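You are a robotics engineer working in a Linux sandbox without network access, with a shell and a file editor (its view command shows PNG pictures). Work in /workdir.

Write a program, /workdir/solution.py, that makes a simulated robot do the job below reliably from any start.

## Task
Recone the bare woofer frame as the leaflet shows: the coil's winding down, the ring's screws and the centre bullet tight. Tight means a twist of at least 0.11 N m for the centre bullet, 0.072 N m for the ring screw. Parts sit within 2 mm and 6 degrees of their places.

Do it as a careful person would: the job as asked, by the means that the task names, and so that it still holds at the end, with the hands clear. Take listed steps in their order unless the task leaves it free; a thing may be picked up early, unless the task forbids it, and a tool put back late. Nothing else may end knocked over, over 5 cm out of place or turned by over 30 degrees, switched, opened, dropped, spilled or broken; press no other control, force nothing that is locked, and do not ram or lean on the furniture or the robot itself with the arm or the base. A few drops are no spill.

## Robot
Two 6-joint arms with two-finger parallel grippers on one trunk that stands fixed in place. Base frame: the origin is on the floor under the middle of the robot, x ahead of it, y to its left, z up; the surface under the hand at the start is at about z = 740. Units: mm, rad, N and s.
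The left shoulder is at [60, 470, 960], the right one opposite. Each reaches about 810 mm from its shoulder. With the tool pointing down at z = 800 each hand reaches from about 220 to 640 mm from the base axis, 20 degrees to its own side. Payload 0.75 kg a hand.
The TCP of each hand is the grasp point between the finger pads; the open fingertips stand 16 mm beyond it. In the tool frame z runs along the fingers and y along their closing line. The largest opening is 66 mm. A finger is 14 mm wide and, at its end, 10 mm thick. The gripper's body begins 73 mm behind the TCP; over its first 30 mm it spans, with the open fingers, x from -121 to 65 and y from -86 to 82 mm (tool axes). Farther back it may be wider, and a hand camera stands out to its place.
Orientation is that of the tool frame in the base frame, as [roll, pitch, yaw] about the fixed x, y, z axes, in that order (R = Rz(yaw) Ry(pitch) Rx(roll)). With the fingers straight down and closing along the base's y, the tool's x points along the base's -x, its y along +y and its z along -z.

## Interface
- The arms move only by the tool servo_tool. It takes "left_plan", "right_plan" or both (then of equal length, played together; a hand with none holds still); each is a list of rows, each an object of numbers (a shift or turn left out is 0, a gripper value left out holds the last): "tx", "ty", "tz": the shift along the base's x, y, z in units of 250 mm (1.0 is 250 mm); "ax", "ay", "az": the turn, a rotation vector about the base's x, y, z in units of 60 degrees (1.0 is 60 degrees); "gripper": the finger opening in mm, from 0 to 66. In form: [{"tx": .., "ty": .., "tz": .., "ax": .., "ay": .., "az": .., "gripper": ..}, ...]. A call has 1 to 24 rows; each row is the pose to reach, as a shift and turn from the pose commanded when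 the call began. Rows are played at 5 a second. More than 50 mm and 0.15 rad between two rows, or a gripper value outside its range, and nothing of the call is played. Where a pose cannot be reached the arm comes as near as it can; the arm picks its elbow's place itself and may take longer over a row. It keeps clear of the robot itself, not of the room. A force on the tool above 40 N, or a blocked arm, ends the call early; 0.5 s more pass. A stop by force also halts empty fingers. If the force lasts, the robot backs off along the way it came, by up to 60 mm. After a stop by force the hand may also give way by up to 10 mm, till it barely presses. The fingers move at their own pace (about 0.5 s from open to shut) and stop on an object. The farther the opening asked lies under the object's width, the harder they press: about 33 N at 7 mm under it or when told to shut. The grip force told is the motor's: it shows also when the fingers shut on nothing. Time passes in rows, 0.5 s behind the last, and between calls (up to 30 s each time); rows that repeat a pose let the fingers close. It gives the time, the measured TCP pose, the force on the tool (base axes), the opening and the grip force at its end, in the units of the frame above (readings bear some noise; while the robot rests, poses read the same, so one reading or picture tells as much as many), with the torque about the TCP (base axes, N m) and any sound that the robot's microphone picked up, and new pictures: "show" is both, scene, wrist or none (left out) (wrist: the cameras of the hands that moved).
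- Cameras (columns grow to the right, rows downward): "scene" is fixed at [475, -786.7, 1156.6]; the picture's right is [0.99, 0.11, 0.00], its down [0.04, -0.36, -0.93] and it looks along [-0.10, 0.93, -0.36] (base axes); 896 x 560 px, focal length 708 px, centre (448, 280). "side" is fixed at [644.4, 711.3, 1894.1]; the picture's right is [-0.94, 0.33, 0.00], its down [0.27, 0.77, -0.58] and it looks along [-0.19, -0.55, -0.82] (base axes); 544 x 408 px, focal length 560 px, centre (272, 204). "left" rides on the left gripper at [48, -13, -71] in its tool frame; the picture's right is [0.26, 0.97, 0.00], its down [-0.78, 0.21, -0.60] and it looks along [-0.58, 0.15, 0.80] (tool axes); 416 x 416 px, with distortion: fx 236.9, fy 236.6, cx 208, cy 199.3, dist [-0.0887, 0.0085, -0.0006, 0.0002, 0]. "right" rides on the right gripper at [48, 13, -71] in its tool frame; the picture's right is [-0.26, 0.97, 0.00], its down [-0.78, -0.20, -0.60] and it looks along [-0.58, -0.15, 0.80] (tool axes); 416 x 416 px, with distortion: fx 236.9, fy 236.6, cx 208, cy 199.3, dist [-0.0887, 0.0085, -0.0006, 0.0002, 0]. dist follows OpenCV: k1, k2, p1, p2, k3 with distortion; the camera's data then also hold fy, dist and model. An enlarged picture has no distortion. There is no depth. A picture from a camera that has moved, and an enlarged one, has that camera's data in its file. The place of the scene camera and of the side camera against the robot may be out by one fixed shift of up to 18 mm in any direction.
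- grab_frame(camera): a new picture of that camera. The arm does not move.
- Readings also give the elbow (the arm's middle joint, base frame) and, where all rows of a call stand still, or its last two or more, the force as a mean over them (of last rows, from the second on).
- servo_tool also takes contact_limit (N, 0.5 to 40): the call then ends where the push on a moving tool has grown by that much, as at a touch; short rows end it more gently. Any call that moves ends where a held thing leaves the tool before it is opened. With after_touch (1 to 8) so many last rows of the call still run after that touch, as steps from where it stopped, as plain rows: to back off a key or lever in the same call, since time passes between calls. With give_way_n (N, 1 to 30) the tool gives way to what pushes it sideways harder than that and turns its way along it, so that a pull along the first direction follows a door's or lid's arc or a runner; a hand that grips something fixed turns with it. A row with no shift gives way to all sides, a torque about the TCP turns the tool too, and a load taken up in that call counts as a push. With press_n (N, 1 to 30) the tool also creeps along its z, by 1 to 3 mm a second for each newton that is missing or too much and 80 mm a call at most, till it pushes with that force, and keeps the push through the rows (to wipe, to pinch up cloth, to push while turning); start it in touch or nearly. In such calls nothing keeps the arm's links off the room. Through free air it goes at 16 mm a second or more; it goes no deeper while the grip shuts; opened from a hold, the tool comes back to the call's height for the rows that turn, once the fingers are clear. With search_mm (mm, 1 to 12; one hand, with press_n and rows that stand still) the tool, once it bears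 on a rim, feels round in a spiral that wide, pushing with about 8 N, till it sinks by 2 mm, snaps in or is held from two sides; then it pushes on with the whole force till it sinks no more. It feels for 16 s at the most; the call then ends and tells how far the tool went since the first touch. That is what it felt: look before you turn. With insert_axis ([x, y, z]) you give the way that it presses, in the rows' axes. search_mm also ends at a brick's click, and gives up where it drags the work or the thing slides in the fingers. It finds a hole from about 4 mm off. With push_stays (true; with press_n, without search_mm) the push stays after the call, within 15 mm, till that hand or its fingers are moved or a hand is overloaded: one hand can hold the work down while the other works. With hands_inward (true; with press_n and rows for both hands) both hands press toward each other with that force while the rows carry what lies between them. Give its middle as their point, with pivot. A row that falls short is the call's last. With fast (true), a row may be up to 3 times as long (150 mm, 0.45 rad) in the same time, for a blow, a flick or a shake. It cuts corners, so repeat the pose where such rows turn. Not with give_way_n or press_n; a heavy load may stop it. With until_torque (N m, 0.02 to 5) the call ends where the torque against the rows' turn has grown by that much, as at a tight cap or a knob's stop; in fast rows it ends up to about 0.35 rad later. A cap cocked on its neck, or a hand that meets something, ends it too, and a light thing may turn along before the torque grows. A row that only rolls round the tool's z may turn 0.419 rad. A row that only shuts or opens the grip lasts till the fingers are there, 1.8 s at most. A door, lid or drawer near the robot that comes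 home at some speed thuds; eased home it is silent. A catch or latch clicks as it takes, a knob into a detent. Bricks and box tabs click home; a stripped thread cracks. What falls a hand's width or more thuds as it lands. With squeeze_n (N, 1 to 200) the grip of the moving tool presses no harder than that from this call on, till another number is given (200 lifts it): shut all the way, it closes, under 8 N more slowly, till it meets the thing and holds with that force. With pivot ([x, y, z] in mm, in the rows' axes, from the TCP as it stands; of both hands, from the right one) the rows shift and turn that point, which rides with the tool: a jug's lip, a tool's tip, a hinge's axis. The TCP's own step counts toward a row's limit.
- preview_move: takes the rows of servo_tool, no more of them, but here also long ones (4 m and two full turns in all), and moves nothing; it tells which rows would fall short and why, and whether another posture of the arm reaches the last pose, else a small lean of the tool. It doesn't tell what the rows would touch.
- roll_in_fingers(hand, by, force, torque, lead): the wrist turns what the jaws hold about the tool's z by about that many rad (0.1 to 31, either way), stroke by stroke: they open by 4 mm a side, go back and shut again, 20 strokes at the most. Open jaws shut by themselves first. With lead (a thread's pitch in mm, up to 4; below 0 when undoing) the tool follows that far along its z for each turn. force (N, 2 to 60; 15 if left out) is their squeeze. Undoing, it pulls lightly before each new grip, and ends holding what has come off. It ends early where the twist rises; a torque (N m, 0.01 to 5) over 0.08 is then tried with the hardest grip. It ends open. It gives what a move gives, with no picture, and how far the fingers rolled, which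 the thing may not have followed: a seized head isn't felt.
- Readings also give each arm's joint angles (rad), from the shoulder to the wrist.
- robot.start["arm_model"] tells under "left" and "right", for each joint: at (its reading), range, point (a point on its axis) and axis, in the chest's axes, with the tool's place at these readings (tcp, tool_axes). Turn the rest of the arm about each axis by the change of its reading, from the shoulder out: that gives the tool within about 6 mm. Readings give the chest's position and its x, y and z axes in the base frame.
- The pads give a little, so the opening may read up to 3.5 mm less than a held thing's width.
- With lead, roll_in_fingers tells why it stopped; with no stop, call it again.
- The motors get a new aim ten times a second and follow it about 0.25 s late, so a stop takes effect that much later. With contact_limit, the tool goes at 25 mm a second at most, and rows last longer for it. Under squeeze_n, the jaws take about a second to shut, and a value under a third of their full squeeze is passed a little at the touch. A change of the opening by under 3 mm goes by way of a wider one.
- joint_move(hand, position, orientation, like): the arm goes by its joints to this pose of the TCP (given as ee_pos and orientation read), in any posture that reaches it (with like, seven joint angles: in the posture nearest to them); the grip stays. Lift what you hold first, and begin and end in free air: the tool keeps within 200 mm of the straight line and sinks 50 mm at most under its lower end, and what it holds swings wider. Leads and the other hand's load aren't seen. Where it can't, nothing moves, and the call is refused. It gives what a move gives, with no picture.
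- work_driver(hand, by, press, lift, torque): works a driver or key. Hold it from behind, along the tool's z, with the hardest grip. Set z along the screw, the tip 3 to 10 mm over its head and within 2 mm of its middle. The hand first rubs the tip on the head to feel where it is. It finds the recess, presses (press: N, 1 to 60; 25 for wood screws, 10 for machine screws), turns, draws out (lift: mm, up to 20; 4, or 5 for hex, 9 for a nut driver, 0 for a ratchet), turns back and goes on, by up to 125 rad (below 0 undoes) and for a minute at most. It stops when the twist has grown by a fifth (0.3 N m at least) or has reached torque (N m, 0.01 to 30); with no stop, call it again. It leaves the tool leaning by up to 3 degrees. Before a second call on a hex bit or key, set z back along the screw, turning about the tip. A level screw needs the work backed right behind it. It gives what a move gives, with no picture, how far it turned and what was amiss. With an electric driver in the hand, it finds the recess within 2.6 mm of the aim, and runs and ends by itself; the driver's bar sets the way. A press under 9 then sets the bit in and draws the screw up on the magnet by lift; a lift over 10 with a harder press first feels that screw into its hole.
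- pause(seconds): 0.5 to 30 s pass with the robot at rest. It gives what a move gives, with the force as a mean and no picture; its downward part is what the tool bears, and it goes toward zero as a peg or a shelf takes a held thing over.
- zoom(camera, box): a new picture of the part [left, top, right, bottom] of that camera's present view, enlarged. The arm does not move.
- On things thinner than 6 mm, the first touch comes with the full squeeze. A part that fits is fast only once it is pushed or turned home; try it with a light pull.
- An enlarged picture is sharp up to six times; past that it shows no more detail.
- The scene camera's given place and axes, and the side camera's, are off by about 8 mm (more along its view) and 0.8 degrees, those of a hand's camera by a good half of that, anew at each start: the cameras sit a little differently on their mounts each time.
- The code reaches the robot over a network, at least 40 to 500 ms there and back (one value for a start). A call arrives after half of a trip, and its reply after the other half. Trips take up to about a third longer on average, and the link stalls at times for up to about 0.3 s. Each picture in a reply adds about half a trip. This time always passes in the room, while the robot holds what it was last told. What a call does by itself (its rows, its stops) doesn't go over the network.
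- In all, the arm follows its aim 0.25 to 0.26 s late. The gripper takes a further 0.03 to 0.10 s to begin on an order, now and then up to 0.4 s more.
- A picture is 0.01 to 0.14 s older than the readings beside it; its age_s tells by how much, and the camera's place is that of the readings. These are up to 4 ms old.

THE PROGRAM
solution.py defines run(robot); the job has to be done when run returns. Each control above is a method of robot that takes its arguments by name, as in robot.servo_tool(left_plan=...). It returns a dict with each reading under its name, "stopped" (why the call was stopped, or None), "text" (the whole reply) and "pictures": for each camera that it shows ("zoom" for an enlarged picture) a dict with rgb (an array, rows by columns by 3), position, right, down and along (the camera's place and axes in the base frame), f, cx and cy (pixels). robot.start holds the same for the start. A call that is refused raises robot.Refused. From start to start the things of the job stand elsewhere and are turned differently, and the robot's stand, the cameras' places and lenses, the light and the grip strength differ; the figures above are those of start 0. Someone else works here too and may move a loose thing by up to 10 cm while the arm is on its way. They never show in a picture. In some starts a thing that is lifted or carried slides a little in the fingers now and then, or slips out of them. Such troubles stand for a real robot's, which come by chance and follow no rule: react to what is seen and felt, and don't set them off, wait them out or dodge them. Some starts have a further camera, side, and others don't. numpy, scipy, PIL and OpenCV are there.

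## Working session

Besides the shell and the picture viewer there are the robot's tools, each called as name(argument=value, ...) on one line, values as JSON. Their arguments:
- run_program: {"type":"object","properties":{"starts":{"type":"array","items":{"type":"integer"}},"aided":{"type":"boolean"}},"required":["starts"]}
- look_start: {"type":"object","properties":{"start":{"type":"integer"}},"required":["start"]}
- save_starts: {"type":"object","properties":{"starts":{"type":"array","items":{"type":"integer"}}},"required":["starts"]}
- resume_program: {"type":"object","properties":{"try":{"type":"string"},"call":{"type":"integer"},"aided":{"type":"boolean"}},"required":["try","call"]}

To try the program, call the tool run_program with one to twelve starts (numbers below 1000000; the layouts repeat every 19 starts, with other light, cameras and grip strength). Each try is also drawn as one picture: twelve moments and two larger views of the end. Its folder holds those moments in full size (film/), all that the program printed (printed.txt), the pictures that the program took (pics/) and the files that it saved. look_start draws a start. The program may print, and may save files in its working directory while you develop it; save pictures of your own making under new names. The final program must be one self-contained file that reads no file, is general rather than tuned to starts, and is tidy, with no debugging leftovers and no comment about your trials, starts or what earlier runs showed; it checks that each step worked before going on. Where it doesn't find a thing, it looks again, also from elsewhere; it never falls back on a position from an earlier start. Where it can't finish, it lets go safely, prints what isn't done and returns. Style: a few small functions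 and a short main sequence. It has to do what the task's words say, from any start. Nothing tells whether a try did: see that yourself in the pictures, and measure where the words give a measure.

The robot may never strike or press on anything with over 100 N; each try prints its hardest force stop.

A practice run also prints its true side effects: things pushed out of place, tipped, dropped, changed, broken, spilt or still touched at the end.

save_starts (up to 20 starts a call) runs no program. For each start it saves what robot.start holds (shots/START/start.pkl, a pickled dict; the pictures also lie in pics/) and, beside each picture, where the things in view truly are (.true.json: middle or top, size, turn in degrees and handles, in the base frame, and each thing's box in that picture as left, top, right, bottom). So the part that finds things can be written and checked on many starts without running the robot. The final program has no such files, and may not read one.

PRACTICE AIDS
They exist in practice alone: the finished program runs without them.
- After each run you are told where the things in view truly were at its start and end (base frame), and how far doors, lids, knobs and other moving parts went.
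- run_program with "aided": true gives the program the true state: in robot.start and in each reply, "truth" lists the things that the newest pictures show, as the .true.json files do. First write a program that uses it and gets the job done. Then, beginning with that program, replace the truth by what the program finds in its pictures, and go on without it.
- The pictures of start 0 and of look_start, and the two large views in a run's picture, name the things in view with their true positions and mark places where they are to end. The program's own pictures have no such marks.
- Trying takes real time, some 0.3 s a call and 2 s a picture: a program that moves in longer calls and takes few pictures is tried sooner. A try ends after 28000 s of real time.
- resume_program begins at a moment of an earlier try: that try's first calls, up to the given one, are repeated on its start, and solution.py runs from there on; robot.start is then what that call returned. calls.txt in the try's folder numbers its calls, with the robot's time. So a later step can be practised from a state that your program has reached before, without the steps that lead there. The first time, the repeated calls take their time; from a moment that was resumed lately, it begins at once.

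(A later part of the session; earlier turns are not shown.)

```bash
cd /workdir && cat src/f_planning.py src/g_calibrate.py src/h_survey.py
```

```text
# ---------------------------------------------------------------- keeping clear

def box_points(low, high, spacing=20):
    """Points on the faces of a box."""
    axes = [np.linspace(a, b, int((b - a) / spacing) + 2) for a, b in zip(low, high)]
    points = np.stack(np.meshgrid(*axes), -1).reshape(-1, 3)
    return points[((points == low) | (points == high)).any(axis=1)]


HAND_BODY = np.vstack([box_points(*box) for box in (
    ((-47, -86, -108), (37, 86, -73)), ((35, -28, -95), (65, 28, -66)),
    ((-132, -30, -165), (-40, 30, -95)), ((-35, -30, -225), (30, 30, -108)))])
FINGER_BODY = np.vstack([np.linspace([x0, y0, 16], [x1, y1, -52], 9) for x0, x1 in ((-2, -30), (9, 40)) for y0, y1 in ((0, 0), (5, 28))])


def hand_points(arm, tool, opening):
    """Points on the fingers, the hand, what it holds and the forearm's underside."""
    q, finger = arm.joints(tool), FINGER_BODY + [0, opening / 2, 0]
    elbow = arm.shoulder + about_z(q[0]) @ (UPPER_ARM * about_y(q[1] + UPPER_ARM_BEND)[:, 2])
    forearm = np.linspace(placed(tool, [0, 0, -HAND]), elbow, 12)[:, None] + 25 * np.vstack([level(q[0] + np.array([-1.57, 1.57])), -UP])
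    load = [arm.load.hull()] if arm.load else []
    return np.vstack([placed(tool, np.vstack([finger, finger * [1, -1, 1], HAND_BODY, *load])), forearm.reshape(-1, 3)])


class Room:
    """The arms and what stands before them: the woofer, loose parts, fixtures as upright cylinders and the leaflet."""

    def __init__(self, robot):
        self.arms = [Arm(robot, "left"), Arm(robot, "right")]
        self.woofer, self.parts = None, []
        self.wanted = [COIL, SPIDER, CONE, RING, SCREW, SCREW, SCREW, SCREW, BULLET]
        self.fixtures, self.leaflet = [(0, 0, 2000, TALLEST)], ([0], [900])

    def other(self, arm):
        return self.arms[arm is self.arms[0]]

    def posts(self, skip=()):
        return np.array(self.fixtures + [part.post() for part in self.parts + [self.woofer] if part and part not in skip])

    def crowding(self, points, posts, margin=20.0):
        """0 where the points keep the margin from the posts, the robot's stand and the leaflet; 1 or more where they touch."""
        (x, y, z), posts = points.T, posts.T[:, :, None]
        gaps = np.vstack([np.maximum(np.hypot(x - posts[0], y - posts[1]) - posts[2], z - posts[3]),
                          np.maximum(x - 225, z - 850),
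                          np.maximum(0.87 * (np.interp(y, *self.leaflet) + 0.55 * (z - BENCH) - x), z - 1010)])
        return np.sum(np.maximum(1 - gaps.min(axis=1) / margin, 0) ** 3)


def lifted(arm, tool, height):
    """The pose raised to this height, and drawn toward the shoulder as far as the reach needs."""
    tool = shifted(tool, max(0, height - tool[2, 3]) * UP)
    wrist = placed(tool, [0, 0, -HAND]) - arm.shoulder
    return shifted(tool, -level(heading(wrist)) * max(0, norm(wrist[:2]) - np.sqrt((REACH - 18) ** 2 - wrist[2] ** 2)))


def route(arm, room, goal):
    """The legs that lead up, across and down to a pose, no higher than is needed to keep clear."""
    routes, start, posts = [], arm.tool(), room.posts()
    for height in (830, 870, 910, 960, 1010, 1060, 1110):
        first, second = lifted(arm, start, height), lifted(arm, goal, height)
        legs = [arm.line(first), arm.arc(second, first), arm.line(goal, start=second)]
        crowding = [room.crowding(hand_points(arm, arm.tool(q), arm.opening), posts, 35) for leg in legs for q in leg]
        routes.append((max(crowding) + height / 5000, legs))
        if max(crowding) <= max(crowding[0], crowding[-1]):
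            break
    return min(routes, key=lambda option: option[0])[1]


def go(arm, room, goal):
    for _ in range(3):
        if all(abs(leg[-1] - arm.q).max() < 0.02 or arm.follow(leg) for leg in route(arm, room, goal)):
            return
    raise Trouble(f"the {arm.name} arm was stopped on its way: {arm.reply['stopped']}")


def aimed(arm, target, rotation, distance):
    """The tool pose of this rotation whose camera sees target at this distance, just past the fingertips."""
    eye = arm.eye()
    sight = eye[:3, 3] + distance * (eye[:3, 2] + 0.1 * eye[:3, 1])
    return pose(target - rotation @ sight, rotation)


def rest(arm, room):
    """Takes an arm out of the way, to where its camera watches the middle of the bench."""
    if not arm.resting:
        go(arm, room, aimed(arm, np.array([370, 0, RIM]), hand_down(-1.44 * arm.side, 0.28), 577))
        arm.grip(66)
        arm.resting = True


def travel(arm, room, goal):
    rest(room.other(arm), room)
    arm.resting = False
    go(arm, room, goal)


# ---------------------------------------------------------------- choosing grips

def standoff(tool):
    """Where the hand waits and looks before it goes in."""
    return shifted(tool @ pose([0, 0, -50]), 15 * UP)


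def easiest(arm, room, part, grip, posts):
    """Of the part's like poses, the one that suits a grip best, with its cost: 1 or more where the hand touches something."""
    best = np.inf, part.at
    for cost, at in sorted(((arm.awkwardness(at @ grip), at) for at in part.like_poses()), key=lambda option: option[0]):
        tool = at @ grip
        if cost < best[0] and arm.span(standoff(tool)) < REACH:
            passing = [tool] + [lifted(arm, standoff(tool), height) for height in (0, 900, 960, 1020)]
            cost += room.crowding(np.vstack([hand_points(arm, there, part.shape.width + 14) for there in passing]), posts)
            best = min(best, (cost, at), key=lambda option: option[0])
    return best


def grips(shape):
    """Tool poses in the part's frame that hold it, each with its tilt."""
    for tilt in np.radians([0, 8, 16, 24, 32, 40, 50, 60, -15, -30]):
        for side in (-1, 1) if shape is RING else (0,):
            rotation = hand_down(0, tilt)
            spot = np.array([0, side * 66.7, shape.grip_height + 2.5 * abs(np.sin(tilt))])
            yield tilt, pose(rotation=about_z(np.pi / 8)) @ pose(spot - rotation @ TIP, rotation)


def plan(room, parts, places):
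    """Pairs the parts with the places. Of the easiest pair, returns the arm, the part, the grip and the place's number."""
    shape, ways = parts[0].shape, [(arm, *grip) for arm in room.arms for grip in grips(parts[0].shape)]
    picks = [[easiest(arm, room, part, grip, room.posts([part])) for arm, _, grip in ways] for part in parts]
    posts = room.posts(parts + [room.woofer])
    sets = [[easiest(arm, room, Part(shape, room.woofer.at @ place), grip, posts)[0] for arm, _, grip in ways] for place in places]
    costs = np.array([[cost for cost, _ in row] for row in picks])[:, None] + sets + [(1.2 if shape is RING else 0.4) * abs(tilt) for _, tilt, _ in ways]
    pairs = zip(*linear_sum_assignment(np.minimum(costs.min(axis=2), 10)))
    row, column = min(pairs, key=lambda pair: costs[pair].min())
    way = costs[row, column].argmin()
    if costs[row, column, way] > 2:
        raise Trouble(f"no arm can take the {shape.name} to its place")
    parts[row].at = picks[row][way][1]
    return ways[way][0], parts[row], ways[way][2], column


# ---------------------------------------------------------------- calibration

def viewpoints(arm, room, count, distances):
    """Clear poses that look at the woofer and differ as much as they can in the arm's joint angles."""
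    chance, options, posts = np.random.default_rng(0), [], room.posts()
    target = placed(room.woofer.at, 65 * UP)
    for _ in range(4000):
        yaw, lean = heading(target - arm.shoulder) + chance.uniform(-2.6, 2.6), chance.uniform(-0.65, 0.65, 2)
        tool = aimed(arm, target, turn([*lean, 0]) @ hand_down(yaw), chance.uniform(*distances))
        if (tool @ arm.eye())[2, 2] < -0.62 and tool[0, 3] > 200 and arm.awkwardness(tool) < 0.3:
            options += [tool] * bool(room.crowding(hand_points(arm, tool, 66), posts, 25) == 0)
        if len(options) > 120:
            break
    angles, chosen = np.array([arm.joints(tool) for tool in options]).reshape(-1, 6) * [2, 2, 2, 1, 1.5, 1], [0]
    while len(chosen) < min(count, len(options)):
        chosen.append(np.argmax(norm(angles[:, None] - angles[chosen], axis=2).min(axis=1)))
    return [options[i] for i in sorted(chosen, key=lambda i: angles[i, 5])] if options else []


def adjust(room, scales):
    """Sets the arms' errors so that all their sightings show one level frame, and puts the woofer there."""
    def unpack(free):
        return free[:-3].reshape(2, -1) * ERROR_SPREAD, nudged(room.woofer.at, np.r_[free[-3:-1] * 30, 0, 0, 0, free[-1] * 0.2])

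    def misses(free, scale):
        errors, at = unpack(free)
        return np.concatenate([free] + [tamed(edges.misses(at, error), scale)
                                        for arm, error in zip(room.arms, errors) for edges in arm.sightings])

    free = np.r_[np.ravel([arm.error / ERROR_SPREAD for arm in room.arms]), 0, 0, 0]
    for scale in scales:
        free = least_squares(misses, free, args=(scale,), max_nfev=4).x
    errors, room.woofer.at = unpack(free)
    for arm, error in zip(room.arms, errors):
        arm.error = error


def sight(arm, room):
    """Adds a sighting of the bare frame from where the hand is."""
    frame, known = Part(FRAME, room.woofer.at), len(arm.sightings) > 1
    view = look(arm, placed(frame.at, 60 * UP), 95 if known else 150)
    if not known or settle(frame, [view], 0.05) < 0.7:
        frame, = find(FRAME, [view], yaw=heading(frame.at[:3, 0]), loose=0.1) or [frame]
    if refit(frame, [view], [1, 1, 2, 0.02, 0.02, 0.02], (1, 0.5), least=0.6):
        arm.sightings.append(Edges(view, FRAME, frame.at, 0.5))
        if norm(gap(frame.at, room.woofer.at)[:2]) > 4:
            adjust(room, (20, 2))


def calibrate(room, count, distances):
    """Shows the frame to each hand's camera from many postures and from its rest, and fits the arms' errors to that."""
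    for arm in room.arms:
        for tool in viewpoints(arm, room, count, distances):
            travel(arm, room, tool)
            sight(arm, room)
        rest(arm, room)
        sight(arm, room)
    adjust(room, (20, 2, 0.7))
    for arm in room.arms:
        agreeing = [np.median(abs(edges.misses(room.woofer.at, arm.error))) < 1 for edges in arm.sightings]
        if sum(agreeing) < max(5, 0.75 * len(agreeing)):
            raise Trouble(f"the {arm.name} camera's views of the frame do not agree")


# ---------------------------------------------------------------- surveying

def overview(room, x, y, box):
    """A view straight down from high over this spot, by the nearer hand."""
    arm = room.arms[y < 0]
    camera = pose([x, y, 1150], about_y(-0.08) @ [[0, -1, 0], [-1, 0, 0], [0, 0, -1]])
    travel(arm, room, camera @ inv(arm.eye()))
    return View(arm, box)


def find_frame(room):
    for y in (85, -85, 260, -260):
        for frame in find(FRAME, [overview(room, 280, y, (30, 0, 386, 356))], loose=0.1):
            return Part(FRAME, pose([*frame.at[:2, 3], BENCH], about_z(heading(frame.at[:3, 0]))))
    raise Trouble("the woofer frame is not to be seen")


def survey(room):
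    """Finds the fixtures and the parts still wanted, from more places if some do not show at first."""
    room.parts, views = [], []
    for x, shift in ((280, 0), (360, 60), (320, -60)):
        views += [overview(room, x, y + shift, (92, 0, 324, 232)) for y in (-85, -220, -360, 350, 220, 85)]
        room.fixtures, room.leaflet = find_drivers(views), find_leaflet(views)
        for shape in (CONE, SPIDER, COIL, RING, BULLET, SCREW):
            for view in views:
                for part in [room.woofer] + [part for part in room.parts if part.shape is not RING]:
                    view.blank(part.hull())
            missing = room.wanted.count(shape) - sum(part.shape is shape for part in room.parts)
            room.parts += find(shape, views, missing) if missing else []
        if len(room.parts) == len(room.wanted):
            break


def prepare(room):
    """Calibrates the arms from high up, where nothing is in the way, then surveys the bench and calibrates low down."""
    for arm in room.arms:
        arm.sightings = []
    room.fixtures, room.woofer = [(0, 0, 2000, TALLEST)], find_frame(room)
    calibrate(room, 6, (250, 420))
    survey(room)
    calibrate(room, 5, (125, 210))


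def watch_woofer(arm, room):
    """Follows the woofer: with the resting hand's camera if it has moved far, and finely with the working hand's."""
    woofer, watcher = room.woofer, room.other(arm)
    seen = Part(woofer.shape, woofer.at)
    views = [eyed(watcher, woofer, 20), eyed(arm, woofer)]
    for view in views * bool(arm.load):
        view.blank(placed(arm.tool(), arm.load.hull()))
    if settle(seen, views[:1]) < 0.5:
        seen, = find(woofer.shape, [eyed(watcher, woofer, 120)], yaw=heading(woofer.at[:3, 0])) or [woofer]
    if norm(gap(woofer.at, seen.at)[:2]) > 1.5:
        woofer.at = seen.at
    refit(woofer, views, [2, 2, 0, 0, 0, 0.02], (1.5, 1, 0.5))
```

```bash
cd /workdir && cat src/i_handling.py src/z_main.py; for f in rec aid trace e17 lib mock sh2 jl; do echo "#### $f"; cat dev/$f.py; done
```

```text
# ---------------------------------------------------------------- handling

HOPS = [(0, 0), (1.3, 0), (-1.3, 0), (0, 1.3), (0, -1.3), (1.7, 1.7), (-1.7, -1.7), (1.7, -1.7), (-1.7, 1.7)]


def gauge_grip(arm, *others):
    """Measures how the held part sits in the fingers, with the help of other arms' cameras if any are given."""
    held = Part(arm.load.shape, arm.tool() @ arm.load.at)
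    spread = {RING: [2, 0.6, 1.5, 0.03, 0.06, 0.03], SCREW: [1, 0.6, 0, 0.02, 0.06, 0]}.get(held.shape, [2, 0.6, 1.5, 0.01, 0.06, 0])
    reaches = (1.5, 1, 0.5) if held.shape is SCREW else (4, 2, 1, 0.5)
    refit(held, [eyed(viewer, held) for viewer in (arm, *others)], np.diag(spread) @ np.kron(np.eye(2), arm.load.at[:3, :3]), reaches)
    arm.load.at = inv(arm.tool()) @ held.at


def pick(arm, room, part, grip):
    shape = part.shape
    spread = np.array([3, 3, 12 * shape.leans, shape.leans / 5, shape.leans / 5, 0.03 * bool(shape.holes)])
    arm.grip(shape.width + 14)
    travel(arm, room, standoff(part.at @ grip))
    views = [eyed(arm, part, 10)]
    if not refit(part, views, spread, (6, 4, 2, 1, 0.5)):
        raise Trouble(f"the {shape.name} is not where it was")
    arm.move(shifted(part.at @ grip, 16 * UP), pace=15)
    if not refit(part, [eyed(arm, part)], spread / 2, least=0.3):
        raise Trouble(f"the {shape.name} is no longer under the hand")
    arm.glide(part.at @ grip, 1.2)
    arm.grip(0, squeeze_n=20)
    arm.grip(0, squeeze_n=200 if shape is RING else 20)
    if abs(arm.opening - shape.width + 1) > 3:
        raise Trouble(f"the fingers missed the {shape.name}")
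    room.parts.remove(part)
    held = inv(arm.tool()) @ part.at
    arm.load = Part(shape, shifted(held, [0, -placed(held @ grip, TIP)[1], 0]))
    arm.move(shifted(arm.tool(), 30 * UP), pace=10)
    gauge_grip(arm)


def lower(arm, goal):
    """Lowers the hand toward a pose, and a little past it, till something bears it; returns how high over the pose it is."""
    heights = [gap(goal, arm.tool())[2]]
    friction = 2900 / norm(placed(goal, [0, 0, -HAND])[:2] - arm.shoulder[:2])
    while heights[-1] > -3 and len(heights) < 30:
        arm.correct(goal, 2.5, gain=0.3)
        heights.append(gap(goal, arm.tool())[2])
        if len(heights) > 2 and heights[-3] - heights[-1] < 1.5 and arm.force[2] > friction + 3:
            break
    return heights[-1]


def insert(arm, room, place):
    """Sets the held part on its seat in the woofer, feeling round for the way in if it catches."""
    shape, woofer = arm.load.shape, room.woofer
    place = inv(woofer.at) @ easiest(arm, room, Part(shape, woofer.at @ place), inv(arm.load.at), room.posts([woofer]))[1]

    def over(height, hop=(0, 0)):
        return shifted(woofer.at @ place, [*hop, height - shape.seat]) @ inv(arm.load.at)

    travel(arm, room, lifted(arm, over(100), 0))
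    watch_woofer(arm, room)
    arm.move(lifted(arm, over(100), 0))
    for hop in HOPS:
        arm.move(over(shape.entry + 14, hop), pace=15)
        gauge_grip(arm, *[room.other(arm)] * (shape is RING))
        arm.glide(over(shape.entry + 2, hop), 0.4)
        if lower(arm, over(shape.seat, hop)) < 2.5:
            return
        arm.move(shifted(arm.tool(), (shape.entry - shape.seat + 4) * UP), pace=10)
        watch_woofer(arm, room)
    raise Trouble(f"the {shape.name} does not go down to its seat")


def let_go(arm):
    arm.load = None
    arm.relax()
    arm.grip(min(arm.opening + 12, 66))
    arm.move(standoff(arm.tool()), pace=12)


def put_back(arm, room, part):
    """Sets the held part down where it was picked up."""
    travel(arm, room, shifted(part.at, 25 * UP) @ inv(arm.load.at))
    lower(arm, part.at @ inv(arm.load.at))
    room.parts.append(part)


def check_seated(arm, room, shape, place):
    """Looks whether a part that was let go sits in its place."""
    if shape is RING:
        room.woofer.shape = RINGED_FRAME
    refit(room.woofer, [eyed(arm, room.woofer)], [2, 2, 0, 0, 0, 0.02])
    part = Part(shape, room.woofer.at @ place)
    seen = refit(part, [eyed(viewer, part) for viewer in room.arms], [2, 2, 3, 0.04, 0.04, 0.02 * (shape is RING)], least=0.3)
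    miss = gap(room.woofer.at @ place, part.at)
    if not seen or norm(miss[:2]) > 2 or abs(miss[2]) > 2 or norm(miss[3:]) > 6 * DEGREE:
        raise Trouble(f"the {shape.name} does not sit in its place")


def fit_part(room, shape, places):
    """Brings a part of this shape to one of the places in the woofer, and returns which."""
    parts = [part for part in room.parts if part.shape is shape]
    if not parts:
        raise Trouble(f"the {shape.name} is not to be seen")
    arm, part, grip, which = plan(room, parts, places)
    try:
        pick(arm, room, part, grip)
        insert(arm, room, places[which])
    except Trouble:
        if arm.load:
            put_back(arm, room, part)
        raise
    finally:
        let_go(arm)
    if not shape.torque:
        check_seated(arm, room, shape, places[which])
    room.wanted.remove(shape)
    return which


# ---------------------------------------------------------------- tightening

ROLLS = np.arange(-2.7, 2.71, 0.3)


def stances(room, shape, place):
    """Ways to turn a part: their cost, the arm, the tool's pose in the woofer at the start of a stroke, and the stroke's angle."""
    spot, posts = np.r_[place[:2, 3], shape.turn_height], room.posts([room.woofer])
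    for arm in room.arms:
        for tilt in np.radians([0, 3, 6, 9, 12, 16]):
            rotation = hand_down(heading(placed(room.woofer.at, spot) - arm.shoulder), tilt)
            tool = pose(placed(room.woofer.at, spot) - rotation @ [0, 0, 16 + 6 * tilt], rotation)
            if arm.awkwardness(tool) < np.inf:
                rolled = [tool @ pose(rotation=about_z(angle)) for angle in ROLLS]
                clear = [room.crowding(hand_points(arm, there, shape.width + 10), posts) < 0.2 for there in rolled]
                for first, last in combinations(range(len(ROLLS)), 2):
                    sweep, aside = ROLLS[last] - ROLLS[first], abs(ROLLS[last] + ROLLS[first])
                    if sweep < 3.7 and all(clear[first:last + 1]):
                        yield arm.awkwardness(tool) + 3 * tilt + 1 / sweep + aside / 100, arm, inv(room.woofer.at) @ rolled[first], sweep


def roll(arm, angle, opening, **options):
    """Opens or shuts the fingers and turns the hand about them; returns how far it turned."""
    count, start = int(abs(angle) / 0.4) + 1, arm.q[5]
    steps = [np.r_[0, 0, 0, arm.aim * angle * i / count] for i in range(count + 1)]
    arm.play(steps[:1] + steps, gripper=opening, **options)
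    return arm.q[5] - start


def take_stance(room, shape, place):
    """Brings the open fingers down round a threaded part; returns the arm and the angle of its strokes."""
    _, arm, tool, sweep = min(stances(room, shape, place), key=lambda option: option[0], default=[None] * 4)
    if not arm:
        raise Trouble(f"no arm can turn the {shape.name}")
    arm.grip(shape.width + 10)
    travel(arm, room, lifted(arm, shifted(room.woofer.at @ tool, 45 * UP), 0))
    watch_woofer(arm, room)
    arm.move(shifted(room.woofer.at @ tool, (shape.seat + shape.height - shape.turn_height + 8) * UP), pace=15)
    arm.take_aim()
    arm.glide(room.woofer.at @ tool, 0.7)
    return arm, sweep


def tighten(room, shape, place):
    """Turns a part down its thread, stroke by stroke, till it twice holds against the twist asked for."""
    arm, sweep = take_stance(room, shape, place)
    start, held = arm.q[5], 0
    try:
        for _ in range(int(70 / sweep)):
            arm.grip(0, squeeze_n=200)
            if abs(arm.opening - shape.width + 1) > 3:
                raise Trouble(f"the fingers missed the {shape.name}")
            turned = roll(arm, start + sweep - arm.q[5], 0, until_torque=shape.torque)
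            held = held + 1 if arm.reply["stopped"] and turned < 0.6 else 0
            if held == 2:
                return
            roll(arm, start - arm.q[5], shape.width + 10)
        raise Trouble(f"the {shape.name} does not get tight")
    finally:
        let_go(arm)


# ---------------------------------------------------------------- the job

def persist(room, step, *arguments):
    """Tries a step a few times, looking over the bench afresh after each trouble."""
    for _ in range(3):
        try:
            return step(room, *arguments)
        except Trouble as trouble:
            print(f"Trying again: {trouble}.")
            if step is not prepare:
                survey(room)
    return step(room, *arguments)


def mount(room, shape, spots=((0, 0, 0),)):
    places = [pose(spot + shape.seat * UP) for spot in spots]
    while places:
        place = places.pop(persist(room, fit_part, shape, places))
        if shape.torque:
            persist(room, tighten, shape, place)


def run(robot):
    room, left = Room(robot), [COIL, SPIDER, CONE, RING, SCREW, BULLET]
    try:
        persist(room, prepare)
        while left:
            mount(room, left[0], INSERTS if left[0] is SCREW else np.zeros((1, 3)))
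            left.pop(0)
    except (Trouble, robot.Refused) as trouble:
        print(f"Stopped: {trouble}. Not done: {', '.join(shape.name for shape in left)}.")
    for arm in room.arms:
        rest(arm, room)
#### rec
import pickle, time, sys, os
np.set_printoptions(precision=2,suppress=True,linewidth=200)
class Rec:
    def __init__(s,robot):
        s.r=robot; s.log=[('start',{},s.strip(robot.start))]; s.start=robot.start; s.Refused=robot.Refused; s.last=dict(robot.start)
    def strip(s,r):
        d=dict(r)
        if 'pictures' in d: d['pictures']={c:{k:v for k,v in p.items() if k!='rgb'} for c,p in d['pictures'].items()}
        return d
    def __getattr__(s,n):
        def f(**k):
            t=time.time(); r=getattr(s.r,n)(**k); s.log.append((n,k,dict(s.strip(r),wall=(t,time.time(),time.process_time())))); s.last.update(r); return r
        return f
OUT=open('out.txt','w',buffering=1); TAGS=[]; G={}
def say(*a): OUT.write(' '.join(str(x) for x in a)+'\n')
def finish(R,room):
    pickle.dump(R.log,open('log.pkl','wb')); pickle.dump(TAGS,open('tags.pkl','wb'))
    pickle.dump(([a.error for a in room.arms],room.woofer.at if room.woofer else None),open('cal.pkl','wb'))
#### aid
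NAMES={'bare woofer frame':FRAME,'voice coil':COIL,'spider ring':SPIDER,'paper cone':CONE,'clamp ring':RING,'ring screw':SCREW,'centre bullet':BULLET}
def true_things(T):
    parts=[];fixtures=[];frame=None;leaflet=([0],[900])
    for t in T:
        c=np.array(t['centre'],float)
        if t['name'] in NAMES:
            sh=NAMES[t['name']]; p=Part(sh,pose(c-[0,0,sh.height/2],about_z(np.radians(t['yaw']+(45 if sh is FRAME else 0))))); p.tilt=t.get('tilt',0)
            if sh is FRAME: frame=p
            else: parts.append(p)
        if t['name']=='electric cross screwdriver':
            x,y=c[:2]; y-=44; fixtures=[(x, y + 44, 32, 967), (x, y - 43, 20, 938)] + [(x, y + along, 38, 798) for along in np.linspace(-70, 70, 5)]
        if t['name']=='leaflet':
            d=level(np.radians(t['yaw'])); n=level(np.radians(t['yaw']-90)); e=[c+n*t['size'][1]/2+s*210*d for s in(1,-1)]
            leaflet=([e[0][1]-41,e[0][1]-40,e[1][1]+40,e[1][1]+41],[900,e[0][0],e[1][0],900])
    return frame,parts,fixtures,leaflet
#### trace
def true_of(R,shape):
    return [t for t in R.last.get('truth',[]) if NAMES.get(t['name']) is shape or (shape is RINGED_FRAME and NAMES.get(t['name']) is FRAME)]
def short(t): return f"{t['centre']} y{t['yaw']:.0f} t{t['tilt']}"
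def truth_now(R,camera='scene'):
    T={}
    for t in R.grab_frame(camera=camera).get('truth',[]):
        if t['name'] in NAMES: T.setdefault(NAMES[t['name']].name,[]).append(t)
    return T
_refit=refit
def refit(part,views,spread,reaches=(4,2,1,.5),least=.4):
    was=part.at; q=_refit(part,views,spread,reaches,least); g=gap(was,part.at); who=sys._getframe(1).f_code.co_name
    if who=='settle': who=sys._getframe(2).f_code.co_name+'/s'
    if least>.1 and not who.startswith('sight'):
        T=true_of(views[0].arm.robot,part.shape) if not who.startswith('find') else []
        t=min(T,key=lambda t:norm(t['centre']-part.middle())) if T else None
        say('  fit',who,part.shape.name,[v.call for v in views][-2:],g[:3],np.degrees(g[3:]).round(1),round(q,2),'at',part.middle().round(1),*(['true',short(t)] if t else []))
        if not who.startswith('find'):
            for v in views: TAGS.append((f'{who} {part.shape.name}{"+" if part.shape is RINGED_FRAME else ""} {q:.2f}',v.call,part.at))
    return q
_vi=View.__init__
def _init(s,arm,*a,**k): _vi(s,arm,*a,**k); s.call=len(arm.robot.log)-1
View.__init__=_init
_c=Arm.correct
def _correct(a,goal,sink,*p,**k):
    r=_c(a,goal,sink,*p,**k); g=gap(goal,a.tool()); say('      c',sys._getframe(1).f_code.co_name[0],len(a.robot.log)-1,g[:3],round(np.degrees(norm(g[3:])),1),a.force); return r
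Arm.correct=_correct
_n=Arm.note
def _note(a,r):
    _n(a,r); x=[l for l in r.get('text','').split('\n') if not l.startswith(('left_','right_','clock','chest','left joints','right joints','stops so','truth'))]
    if x and hasattr(a,'mount'): say('    !!',len(a.robot.log)-1,[l[:150] for l in x])
    return r
Arm.note=_note
_g=Arm.grip
def _grip(a,o,**k):
    r=_g(a,o,**k)
    if o==0: say('    grip',len(a.robot.log)-1,a.opening,r[a.name+'_finger_force'])
    return r
Arm.grip=_grip
def traced(name,show):
    f=globals()[name]
    def g(*a,**k):
        R=G['R']; say('>',name,len(R.log),'t',R.last['clock'],'w',round(time.time()-G['t0']),'cpu',round(time.process_time()),*[x.name for x in a if isinstance(x,(Shape,Arm))])
        try: r=f(*a,**k)
        except Trouble as t: say('< TROUBLE',name,t); raise
        if show: say('<',name,show(r,*a))
        return r
    globals()[name]=g
traced('plan',lambda r,*a:f"{r[0].name} {r[1].middle().round()} tilt {np.degrees(np.arccos(-r[2][2,2])):.0f} span {r[0].span(r[1].at@r[2]):.0f} place {r[3]}")
traced('lower',lambda r,*a:round(r,2))
traced('survey',lambda r,room:[(p.shape.name,p.middle().round().tolist()) for p in room.parts]+[np.round(room.fixtures[:1]).tolist(),room.leaflet[1].min()])
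traced('calibrate',lambda r,room,*a:[np.round([np.median(abs(e.misses(room.woofer.at,a.error))) for e in a.sightings],1).tolist() for a in room.arms])
traced('take_stance',lambda r,*a:f"{r[0].name} sweep {r[1]:.1f} span {r[0].span(r[0].tool()):.0f} tilt {np.degrees(np.arccos(min(1,-r[0].tool()[2,2]))):.0f}")
for _name in('pick','insert','tighten','check_seated','put_back','find_frame'): traced(_name,None)
_roll=roll
def roll(arm,angle,opening,**k):
    r=_roll(arm,angle,opening,**k)
    say('    roll',len(arm.robot.log)-1,round(angle,2),round(r,3),k,'tw %.2f'%(np.array(arm.reply[arm.name+'_moment'])@forward(arm.q)[:3,2]),placed(arm.tool(),[0,0,16]),arm.force,arm.opening); return r
_ri=Room.__init__
def _rinit(s,r): G['room']=s; _ri(s,r)
Room.__init__=_rinit
def recorded(robot,job):
    R=G['R']=Rec(robot); G['t0']=time.time()
    try: job(R)
    finally: say('END t',R.last['clock'],'w',round(time.time()-G['t0'])); finish(R,G['room'])
#### e17
def turn_test(room,shape,place):
    arm,sweep=take_stance(room,shape,place); R=G['R']; start=arm.q[5]; total=0
    def state():
        T=truth_now(R,room.other(arm).name); near=[t for t in T.get(shape.name,[]) if t['centre'][2]>790]
        say('STATE',round(total,1),[short(t) for t in near+T.get('frame',[])])
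    def stroke(angle,T,shut=True,**k):
        nonlocal total
        if shut: arm.grip(0,squeeze_n=200)
        r=roll(arm,angle,0 if shut else shape.width+10,until_torque=T,**k); st=arm.reply['stopped']; total+=r*shut
        roll(arm,start-arm.q[5],shape.width+10); state(); return r,st
    state()
    for T in(.03,.06): stroke(sweep,T,False)
    quick=0
    for i in range(20):
        r,st=stroke(sweep,(.06,.09,.12)[i%3] if total<28 and shape is SCREW else .06)
        quick=quick+1 if st and r<.8 else 0
        if quick>=2 and total>(20 if shape is SCREW else 10): break
    for T in(.08,.1,.12,.15,.2,.3): stroke(.8,T)
    if shape is BULLET:
        for T in(.12,.15,.2,.3): stroke(.8,T,press_n=10)
    stroke(.8,.1); let_go(arm)
def job(R):
    k=int(os.getcwd().split('start')[-1]) if 'start' in os.getcwd() else None
    if k is None:
        T=[t for t in R.start['truth'] if t['name']=='bare woofer frame'][0]['centre']; L=pickle.load(open('/workdir/dev/layouts.pkl','rb'))
        k=min(range(19),key=lambda k:norm(np.array([t for t in L[k] if t['name']=='bare woofer frame'][0]['centre'])-T))
    seq=[RING,SCREW] if k in(1,2,5,7) else [COIL,BULLET] if k in(10,6,8) else [COIL,SPIDER,CONE,RING]
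    room=Room(R); say('layout',k,[s.name for s in seq])
    try:
        persist(room,prepare)
        for shape in seq:
            places=[pose(spot+shape.seat*UP) for spot in (INSERTS if shape is SCREW else np.zeros((1,3)))]
            place=places[persist(room,fit_part,shape,places)]
            if shape.torque: turn_test(room,shape,place)
    except Trouble as t: say('STOP',t)
    for arm in room.arms: rest(arm,room)
def run(robot): recorded(robot,job)
#### lib
# offline use of the library
import sys,pickle,glob,json; sys.path.insert(0,'/workdir/dev'); sys.path.insert(0,'/workdir')
for f in sorted(glob.glob('/workdir/src/[a-y]_*.py'))+['/workdir/dev/aid.py']: exec(compile(open(f).read(),f,'exec'))
from load import load
from mont import mont
np.set_printoptions(precision=2,suppress=True,linewidth=200)
SH={s.name:s for s in(FRAME,COIL,SPIDER,CONE,RING,SCREW,BULLET)}; SH['frame+']=RINGED_FRAME
class Fake:
    def __init__(s,log):
        s.start=dict(log[0][2]); s.start['pictures']={c:dict(p,rgb=np.zeros((416,416,3),np.uint8)) for c,p in s.start['pictures'].items()}
    def zoom(s,**k): return {'pictures':{'zoom':s.next}}
def truth(log,name): return [t for t in log[0][2]['truth'] if name in t['name']]
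def draw(v,shape=None,at=None,k=2,edges=True):
    im=cv2.resize(v.rgb,None,fx=k,fy=k,interpolation=cv2.INTER_CUBIC); m=cv2.resize(np.isnan(v.colours[...,0]).astype(np.uint8),None,fx=k,fy=k)
    cv2.drawContours(im,cv2.findContours(m,0,1)[0],-1,(255,0,255),1)
    if shape is not None:
        P,_,_=shape.outline((inv(at)@v.camera())[:3,3])
        for u in v.pixels(placed(at,P)): cv2.circle(im,tuple(np.round((u+.5)*k-.5).astype(int).tolist()),1,(0,255,255),-1)
        if edges:
            for u in Edges(v,shape,at,.5).found: cv2.circle(im,tuple(np.round((u+.5)*k-.5).astype(int).tolist()),1,(255,0,0),-1)
    return im
class Views(dict):
    def __missing__(s,c):
        p=s.P[c]; p['rgb']=np.array(Image.open(p['file']).convert('RGB')); s.R.next=p; a=s.arms[p['cam']]; a.note(p['read']); v=View(a,[0]*4); v.call=c; v.opening=a.opening; v.read=p['read']; v.file=p['file']; s[c]=v; return v
from PIL import Image
def session(run):
    run=run if '/' in run else '/workdir/runs/'+run
    log,P=load(run); R=Fake(log); arms={n:Arm(R,n) for n in('left','right')}; err,F=pickle.load(open(run+'/cal.pkl','rb'))
    arms['left'].error,arms['right'].error=err
    V=Views(); V.R=R; V.arms=arms; V.P={p['call']:p for p in P if p['cam'] in arms and 'dist' not in p}
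    try: tags=pickle.load(open(run+'/tags.pkl','rb'))
    except Exception: tags=[]
    return log,arms,F,V,tags
#### mock
# kinematic dry run of the whole program with vision replaced by the truth
import sys,pickle,glob,time
for f in sorted(glob.glob('/workdir/src/*.py'))+['/workdir/dev/aid.py']: exec(compile(open(f).read(),f,'exec'))
np.set_printoptions(precision=2,suppress=True,linewidth=200)
LAY=pickle.load(open('/workdir/dev/layouts.pkl','rb'))
class Mock:
    Refused=KeyError
    def __init__(s,k):
        s.start=pickle.load(open(f'/workdir/shots/{k}/start.pkl','rb')); s.r=dict(s.start); s.clock=0; s.calls=0; s.worst=(0,''); s.span=0; s.turned=0
        s.T={n:pose(s.r[n+'_ee_pos'],Rotation.from_euler('xyz',s.r[n+'_orientation']).as_matrix()) for n in('left','right')}
        for n in s.T: s.r[n+'_wrist_force']=[0,0,0]; s.r[n+'_moment']=np.zeros(3)
        s.frame,s.parts,s.fix,s.leaf=true_things(LAY[k])
    def out(s,stopped=None):
        for n,T in s.T.items(): s.r[n+'_ee_pos']=T[:3,3].copy(); s.r[n+'_orientation']=Rotation.from_matrix(T[:3,:3]).as_euler('xyz')
        s.calls+=1; return dict(s.r,stopped=stopped)
    def joint_move(s,**k): return s.out()
    def servo_tool(s,**k):
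        n='left' if 'left_plan' in k else 'right'; rows=k[n+'_plan']; assert 0<len(rows)<=24; T0=P=s.T[n]; s.clock+=.2*len(rows)+.8; a=[a for a in ROOM.arms if a.name==n][0]
        if 'until_torque' in k and s.turned>39: return s.out('torque')
        for r in rows:
            T=nudged(T0,np.array([r[x] for x in('tx','ty','tz','ax','ay','az')])*ROW_UNITS); g=gap(P,T)
            pure=norm(np.cross(g[3:],P[:3,2]))<1e-3 and norm(g[:3])<1e-6
            assert norm(g[:3])<=50 and norm(g[3:])<=(.419 if pure else .15),(g,sys._getframe(2).f_code.co_name); P=T
            if 'until_torque' in k: s.turned+=norm(g[3:])
            if 'gripper' in r: s.r[n+'_gripper_width']=r['gripper'] or WIDTH[0]-.7
            s.span=max(s.span,a.span(T))
            if r is rows[-1] or len(rows)>3:
                posts=np.array(s.fix+[p.post() for p in s.parts if p is not CUR[0] and p.at is not None]+([s.frame.post()] if norm(T[:2,3]-s.frame.at[:2,3])>110 or T[2,3]>880 else []))
                pts=hand_points(a,T,s.r[n+'_gripper_width']); keep=ROOM.leaflet; ROOM.leaflet=s.leaf
                c=ROOM.crowding(pts,posts,10); ROOM.leaflet=keep
                if c>s.worst[0]: s.worst=(round(c,2),CUR[0] and CUR[0].shape.name,[f.f_code.co_name for f in(sys._getframe(3),sys._getframe(4))],T[:3,3].round())
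        s.T[n]=P; return s.out()
class View:
    def __init__(s,arm,box): s.arm=arm; arm.robot.clock+=.5
    def blank(s,p): pass
def refit(part,*a,**k): return 1.
settle=refit
def sight(arm,room): pass
def adjust(*a): pass
_cal=calibrate
def calibrate(room,n,d):
    try: _cal(room,n,d)
    except Trouble as t: assert 'agree' in str(t),t
def find(shape,views,count=1,**k): return [Part(FRAME,R.frame.at)] if shape is FRAME else [p for p in R.parts if p.shape is shape][:count]
def find_drivers(v): return R.fix
def find_leaflet(v): return R.leaf
WIDTH=[0];CUR=[None]
_room=Room.__init__
def _ri(s,r):
    global ROOM; ROOM=s; _room(s,r)
Room.__init__=_ri
_plan=plan
def plan(room,parts,places):
    arm,part,grip,w=_plan(room,parts,places); WIDTH[0]=part.shape.width; CUR[0]=part; R.turned=0
    c=easiest(arm,room,part,grip,room.posts([part]))[0]; c2=easiest(arm,room,Part(part.shape,room.woofer.at@places[w]),grip,room.posts(parts+[room.woofer]))[0]
    O.append(f"{part.shape.name[:3]} {arm.name[0]} t{np.degrees(np.arccos(-grip[2,2])):.0f} {c:.1f}+{c2:.1f}"); return arm,part,grip,w
_pick=pick
def pick(arm,room,part,grip): _pick(arm,room,part,grip); R.parts.remove(part)
_ts=take_stance
def take_stance(room,shape,place):
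    arm,sweep=_ts(room,shape,place); O[-1]+=f" [{arm.name[0]} {sweep:.1f} t{np.degrees(np.arccos(min(1,-arm.tool()[2,2]))):.0f} s{arm.span(arm.tool()):.0f}]"; return arm,sweep
for k in map(int,sys.argv[1:]):
    R=Mock(k); O=[]; t0=time.time(); CUR[0]=None; run(R)
    print(k,' | '.join(O),'\n    sim',round(R.clock),'calls',R.calls,'span',round(R.span),'worst',R.worst,'cpu',round(time.time()-t0),flush=True)
#### sh2
# sh2.py run:call[,call] ... : montage of views with their last tagged outline
exec(open('/workdir/dev/lib.py').read())
ims=[]
for item in sys.argv[1:]:
    run,calls=item.split(':'); log,arms,F,V,tags=session(run)
    for c in map(int,calls.split(',')):
        T=[t for t in tags if t[1]==c] or [('- -',c,None)]; t,_,at=T[-1]
        im=draw(V[c],SH[t.split()[1]] if at is not None else None,at,1); cv2.putText(im,f'{run[9:]} {t} {c}',(3,14),0,.5,(255,255,0)); ims.append(im)
mont(ims,'v/a.png',min(4,len(ims)),416)
#### jl
# jl.py run first last : joint-level listing of calls
exec(open('/workdir/dev/lib.py').read())
log,arms,F,V,tags=session(sys.argv[1])
for c in range(int(sys.argv[2]),int(sys.argv[3])+1):
    n,k,r=log[c]
    if n in('zoom','grab_frame'): continue
    a=arms['left' if 'left_plan' in k or k.get('hand')=='left' else 'right']; a.note(r); rows=k.get(a.name+'_plan',[{}]); last=np.array([rows[-1].get(x,0) for x in('tx','ty','tz','ax','ay','az')])*ROW_UNITS
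    print(c,n[:5],a.name[0],len(rows),last[:3].round(1),last[5].round(2),'g',rows[-1].get('gripper'),'|',placed(a.tool(),[0,0,16]).round(1),'q',(a.q*1000).round().astype(int),'lag',(a.lag*1000).round().astype(int),'F',a.force.round().astype(int),'M',np.round(r[a.name+'_moment'],2),a.opening,'STOP'*bool(r['stopped']))
```

View /workdir/start0/pics/000_scene.png

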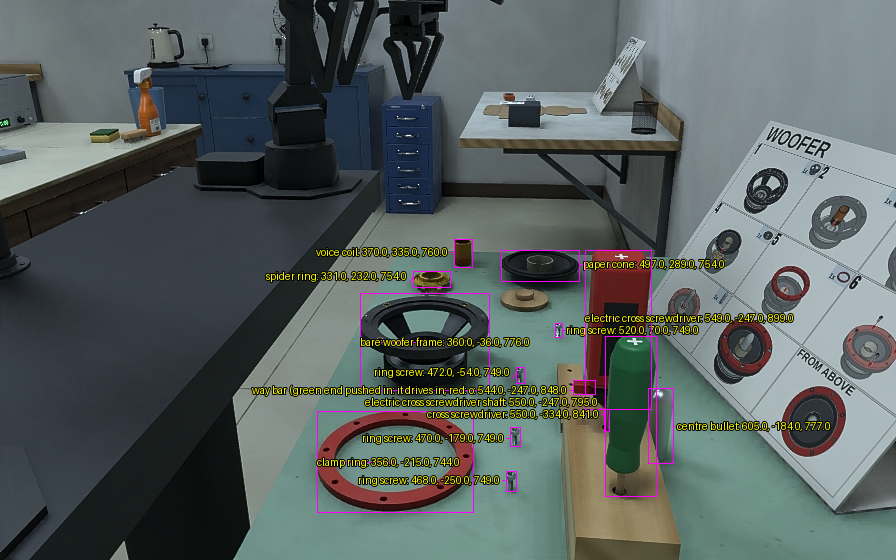

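```bash
cd /workdir && ls runs | tail -14; for s in 6; do grep -E "roll|STATE|take_stance" runs/026_start$s/out.txt | cut -c1-190 | tail -62; done
```

```text
025_start2
025_start7
026_start1
026_start10
026_start12
026_start15
026_start16
026_start18
026_start2
026_start5
026_start6
026_start7
026_start8
026_start9
    roll 257 -3.6 -3.586 {} tw -0.01 [ 413.31 -113.38  814.19] [-6.5 -4.6  1. ] 33.6
STATE 0.0 ['[414.0, -112.0, 807.0] y65 t0', '[415.0, -112.0, 776.0] y-92 t0']
    roll 260 3.6 3.583 {'until_torque': 0.06} tw 0.02 [ 413.59 -113.35  813.89] [-3.2 -4.3  0.1] 21.7
    roll 261 -3.59 -3.561 {} tw 0.00 [ 413.73 -114.23  813.49] [-1.7 -1.6  1.7] 33.0
STATE 3.6 ['[414.0, -112.0, 807.0] y-141 t0', '[414.0, -112.0, 776.0] y-92 t0']
    roll 264 3.6 3.59 {'until_torque': 0.06} tw -0.02 [ 412.28 -112.75  812.7 ] [0.8 1.8 1.8] 21.5
    roll 265 -3.61 -3.582 {} tw -0.00 [ 413.1  -114.24  812.8 ] [-7.5 -9.1  0.2] 32.4
STATE 7.2 ['[414.0, -112.0, 806.0] y14 t0', '[414.0, -112.0, 776.0] y-93 t0']
    roll 268 3.6 3.587 {'until_torque': 0.06} tw -0.10 [ 412.26 -112.52  812.29] [5.2 5.5 1.4] 21.5
    roll 269 -3.6 -3.579 {} tw 0.08 [ 411.72 -114.24  812.11] [-9.6 -9.9  0.4] 33.5
STATE 10.8 ['[414.0, -112.0, 806.0] y166 t0', '[414.0, -112.0, 776.0] y-94 t0']
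    roll 272 3.6 3.584 {'until_torque': 0.06} tw -0.02 [ 411.73 -113.62  812.01] [-4.2 -4.1 -0.2] 21.6
    roll 273 -3.6 -3.582 {} tw 0.08 [ 412.34 -113.9   811.7 ] [-6.  -5.6  0.4] 32.9
STATE 14.3 ['[413.0, -113.0, 805.0] y-44 t0', '[413.0, -113.0, 776.0] y-94 t0']
    roll 276 3.6 3.583 {'until_torque': 0.06} tw 0.00 [ 411.7  -113.3   811.61] [-7.2 -5.   0.4] 21.6
    roll 277 -3.6 -3.568 {} tw -0.04 [ 412.05 -114.35  811.21] [0.3 1.2 0. ] 32.5
STATE 17.9 ['[413.0, -113.0, 804.0] y107 t0', '[413.0, -113.0, 776.0] y-94 t0']
    roll 280 3.6 3.589 {'until_torque': 0.06} tw -0.02 [ 411.91 -113.82  811.01] [-7.2 -7.3 -0.4] 21.4
    roll 281 -3.61 -3.589 {} tw 0.07 [ 412.35 -114.43  810.8 ] [-1.9 -2.9 -1.1] 32.7
STATE 21.5 ['[413.0, -113.0, 804.0] y-103 t0', '[413.0, -113.0, 776.0] y-94 t0']
    roll 284 3.6 3.472 {'until_torque': 0.06} tw 0.26 [ 411.43 -113.43  810.61] [8.2 7.2 1.3] 21.6
    roll 285 -3.48 -3.474 {} tw 0.01 [ 411.22 -113.72  816.19] [-5.5 -6.4  3.4] 32.5
STATE 25.0 ['[413.0, -113.0, 803.0] y54 t0', '[413.0, -113.0, 776.0] y-95 t0']
    roll 288 3.6 0.08 {'until_torque': 0.06} tw 0.22 [ 411.04 -113.3   816.09] [6.5 7.4 2.3] 22.1
    roll 289 -0.08 -0.094 {} tw -0.04 [ 411.04 -113.31  816.09] [-0.7  0.7  0.8] 33.1
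STATE 25.1 ['[413.0, -113.0, 803.0] y61 t0', '[413.0, -113.0, 776.0] y-96 t0']
    roll 292 3.6 0.057 {'until_torque': 0.06} tw 0.17 [ 411.   -113.47  816.1 ] [6.2 6.6 3.5] 22.1
    roll 293 -0.04 -0.052 {} tw -0.05 [ 410.42 -113.1   816.  ] [1.3 3.  0.8] 33.2
STATE 25.1 ['[413.0, -113.0, 803.0] y61 t0', '[413.0, -113.0, 776.0] y-96 t0']
    roll 296 0.8 0.098 {'until_torque': 0.08} tw 0.21 [ 410.6  -113.13  816.  ] [6.  8.1 2.1] 22.1
    roll 297 -0.09 -0.105 {} tw -0.02 [ 410.03 -112.66  815.89] [ 0.6  1.6 -1. ] 33.1
STATE 25.2 ['[413.0, -113.0, 803.0] y56 t0', '[413.0, -113.0, 776.0] y-96 t0']
    roll 300 0.8 0.078 {'until_torque': 0.1} tw 0.17 [ 410.45 -113.2   815.99] [2.2 1.4 1.4] 22.3
    roll 301 -0.06 -0.082 {} tw -0.01 [ 410.14 -112.87  815.89] [-2.7 -2.7 -0.8] 33.2
STATE 25.3 ['[413.0, -113.0, 803.0] y59 t0', '[413.0, -113.0, 776.0] y-96 t0']
    roll 304 0.8 0.697 {'until_torque': 0.12} tw 0.31 [ 408.09 -111.72  816.03] [7.4 7.8 3. ] 21.6
    roll 305 -0.67 -0.686 {} tw -0.01 [ 407.39 -111.49  816.02] [-3.9 -4.   0.3] 32.7
STATE 26.0 ['[410.0, -112.0, 803.0] y37 t0', '[410.0, -112.0, 776.0] y-107 t0']
    roll 308 0.8 0.791 {'until_torque': 0.15} tw 0.01 [ 408.16 -110.07  816.22] [7.4 6.5 1.8] 21.5
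    roll 309 -0.76 -0.764 {} tw -0.03 [ 406.89 -109.77  817.23] [-14.3 -13.1  -0.9] 32.6
STATE 26.8 ['[410.0, -109.0, 803.0] y3 t0', '[410.0, -109.0, 776.0] y-139 t0']
    roll 312 0.8 0.782 {'until_torque': 0.2} tw -0.31 [ 408.25 -107.77  817.41] [-0.8  0.3 -0.2] 21.5
    roll 313 -0.77 -0.744 {} tw -0.04 [ 407.43 -109.26  817.82] [-5.  -5.8  0.5] 33.7
STATE 27.6 ['[409.0, -106.0, 803.0] y-27 t0', '[409.0, -106.0, 776.0] y-170 t0']
    roll 316 0.8 0.778 {'until_torque': 0.3} tw -0.35 [ 408.99 -108.18  817.61] [5.8 7.  2.9] 21.4
    roll 317 -0.79 -0.763 {} tw -0.03 [ 408.37 -109.44  817.71] [3.8 5.1 1.1] 33.6
STATE 28.3 ['[409.0, -105.0, 803.0] y-58 t0', '[409.0, -105.0, 776.0] y160 t0']
    roll 320 0.8 0.418 {'until_torque': 0.12, 'press_n': 10} tw 0.20 [ 411.01 -105.67  816.53] [-7.7 -7.5  1.8] 21.5
    roll 321 -0.44 -0.459 {} tw -0.01 [ 409.63 -105.09  816.43] [-2.6 -1.7 -1.3] 33.6
STATE 28.8 ['[410.0, -102.0, 803.0] y-69 t0', '[410.0, -102.0, 776.0] y144 t0']
    roll 324 0.8 0.126 {'until_torque': 0.15, 'press_n': 10} tw 0.19 [ 412.46 -101.72  816.38] [4.4 5.4 0.2] 21.4
    roll 325 -0.1 -0.116 {} tw -0.05 [ 410.42 -103.53  816.22] [-6.7 -6.  -1.4] 33.3
STATE 28.9 ['[412.0, -100.0, 803.0] y-80 t0', '[412.0, -100.0, 776.0] y134 t0']
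    roll 328 0.8 0.628 {'until_torque': 0.2, 'press_n': 10} tw 0.20 [413.49 -99.29 815.05] [7.9 7.9 1.3] 21.2
    roll 329 -0.6 -0.623 {} tw -0.01 [412.44 -99.35 815.74] [-13.1 -14.   -1.6] 33.1
STATE 29.5 ['[414.0, -97.0, 803.0] y-108 t0', '[414.0, -97.0, 776.0] y109 t0']
    roll 332 0.8 0.785 {'until_torque': 0.3, 'press_n': 10} tw -0.31 [417.88 -93.89 813.97] [ 9.7  8.2 12.3] 22.0
    roll 333 -0.76 -0.729 {} tw 0.00 [415.05 -96.48 808.19] [2.2 3.  5.4] 32.6
STATE 30.3 ['[418.0, -93.0, 803.0] y-132 t0', '[418.0, -93.0, 776.0] y85 t0']
    roll 336 0.8 0.054 {'until_torque': 0.1} tw 0.13 [414.91 -94.73 807.78] [-1.1 -0.4  0.4] 21.5
    roll 337 -0.07 -0.096 {} tw 0.00 [414.88 -94.71 807.68] [ 1.7  2.5 -0.8] 33.2
STATE 30.4 ['[417.0, -94.0, 803.0] y-136 t0', '[417.0, -94.0, 776.0] y69 t0']
```

```bash
cd /workdir && python3 dev/sh2.py 026_start2:216,217,220 026_start5:216,217 026_start1:222,223
```

```text
(no output)
```

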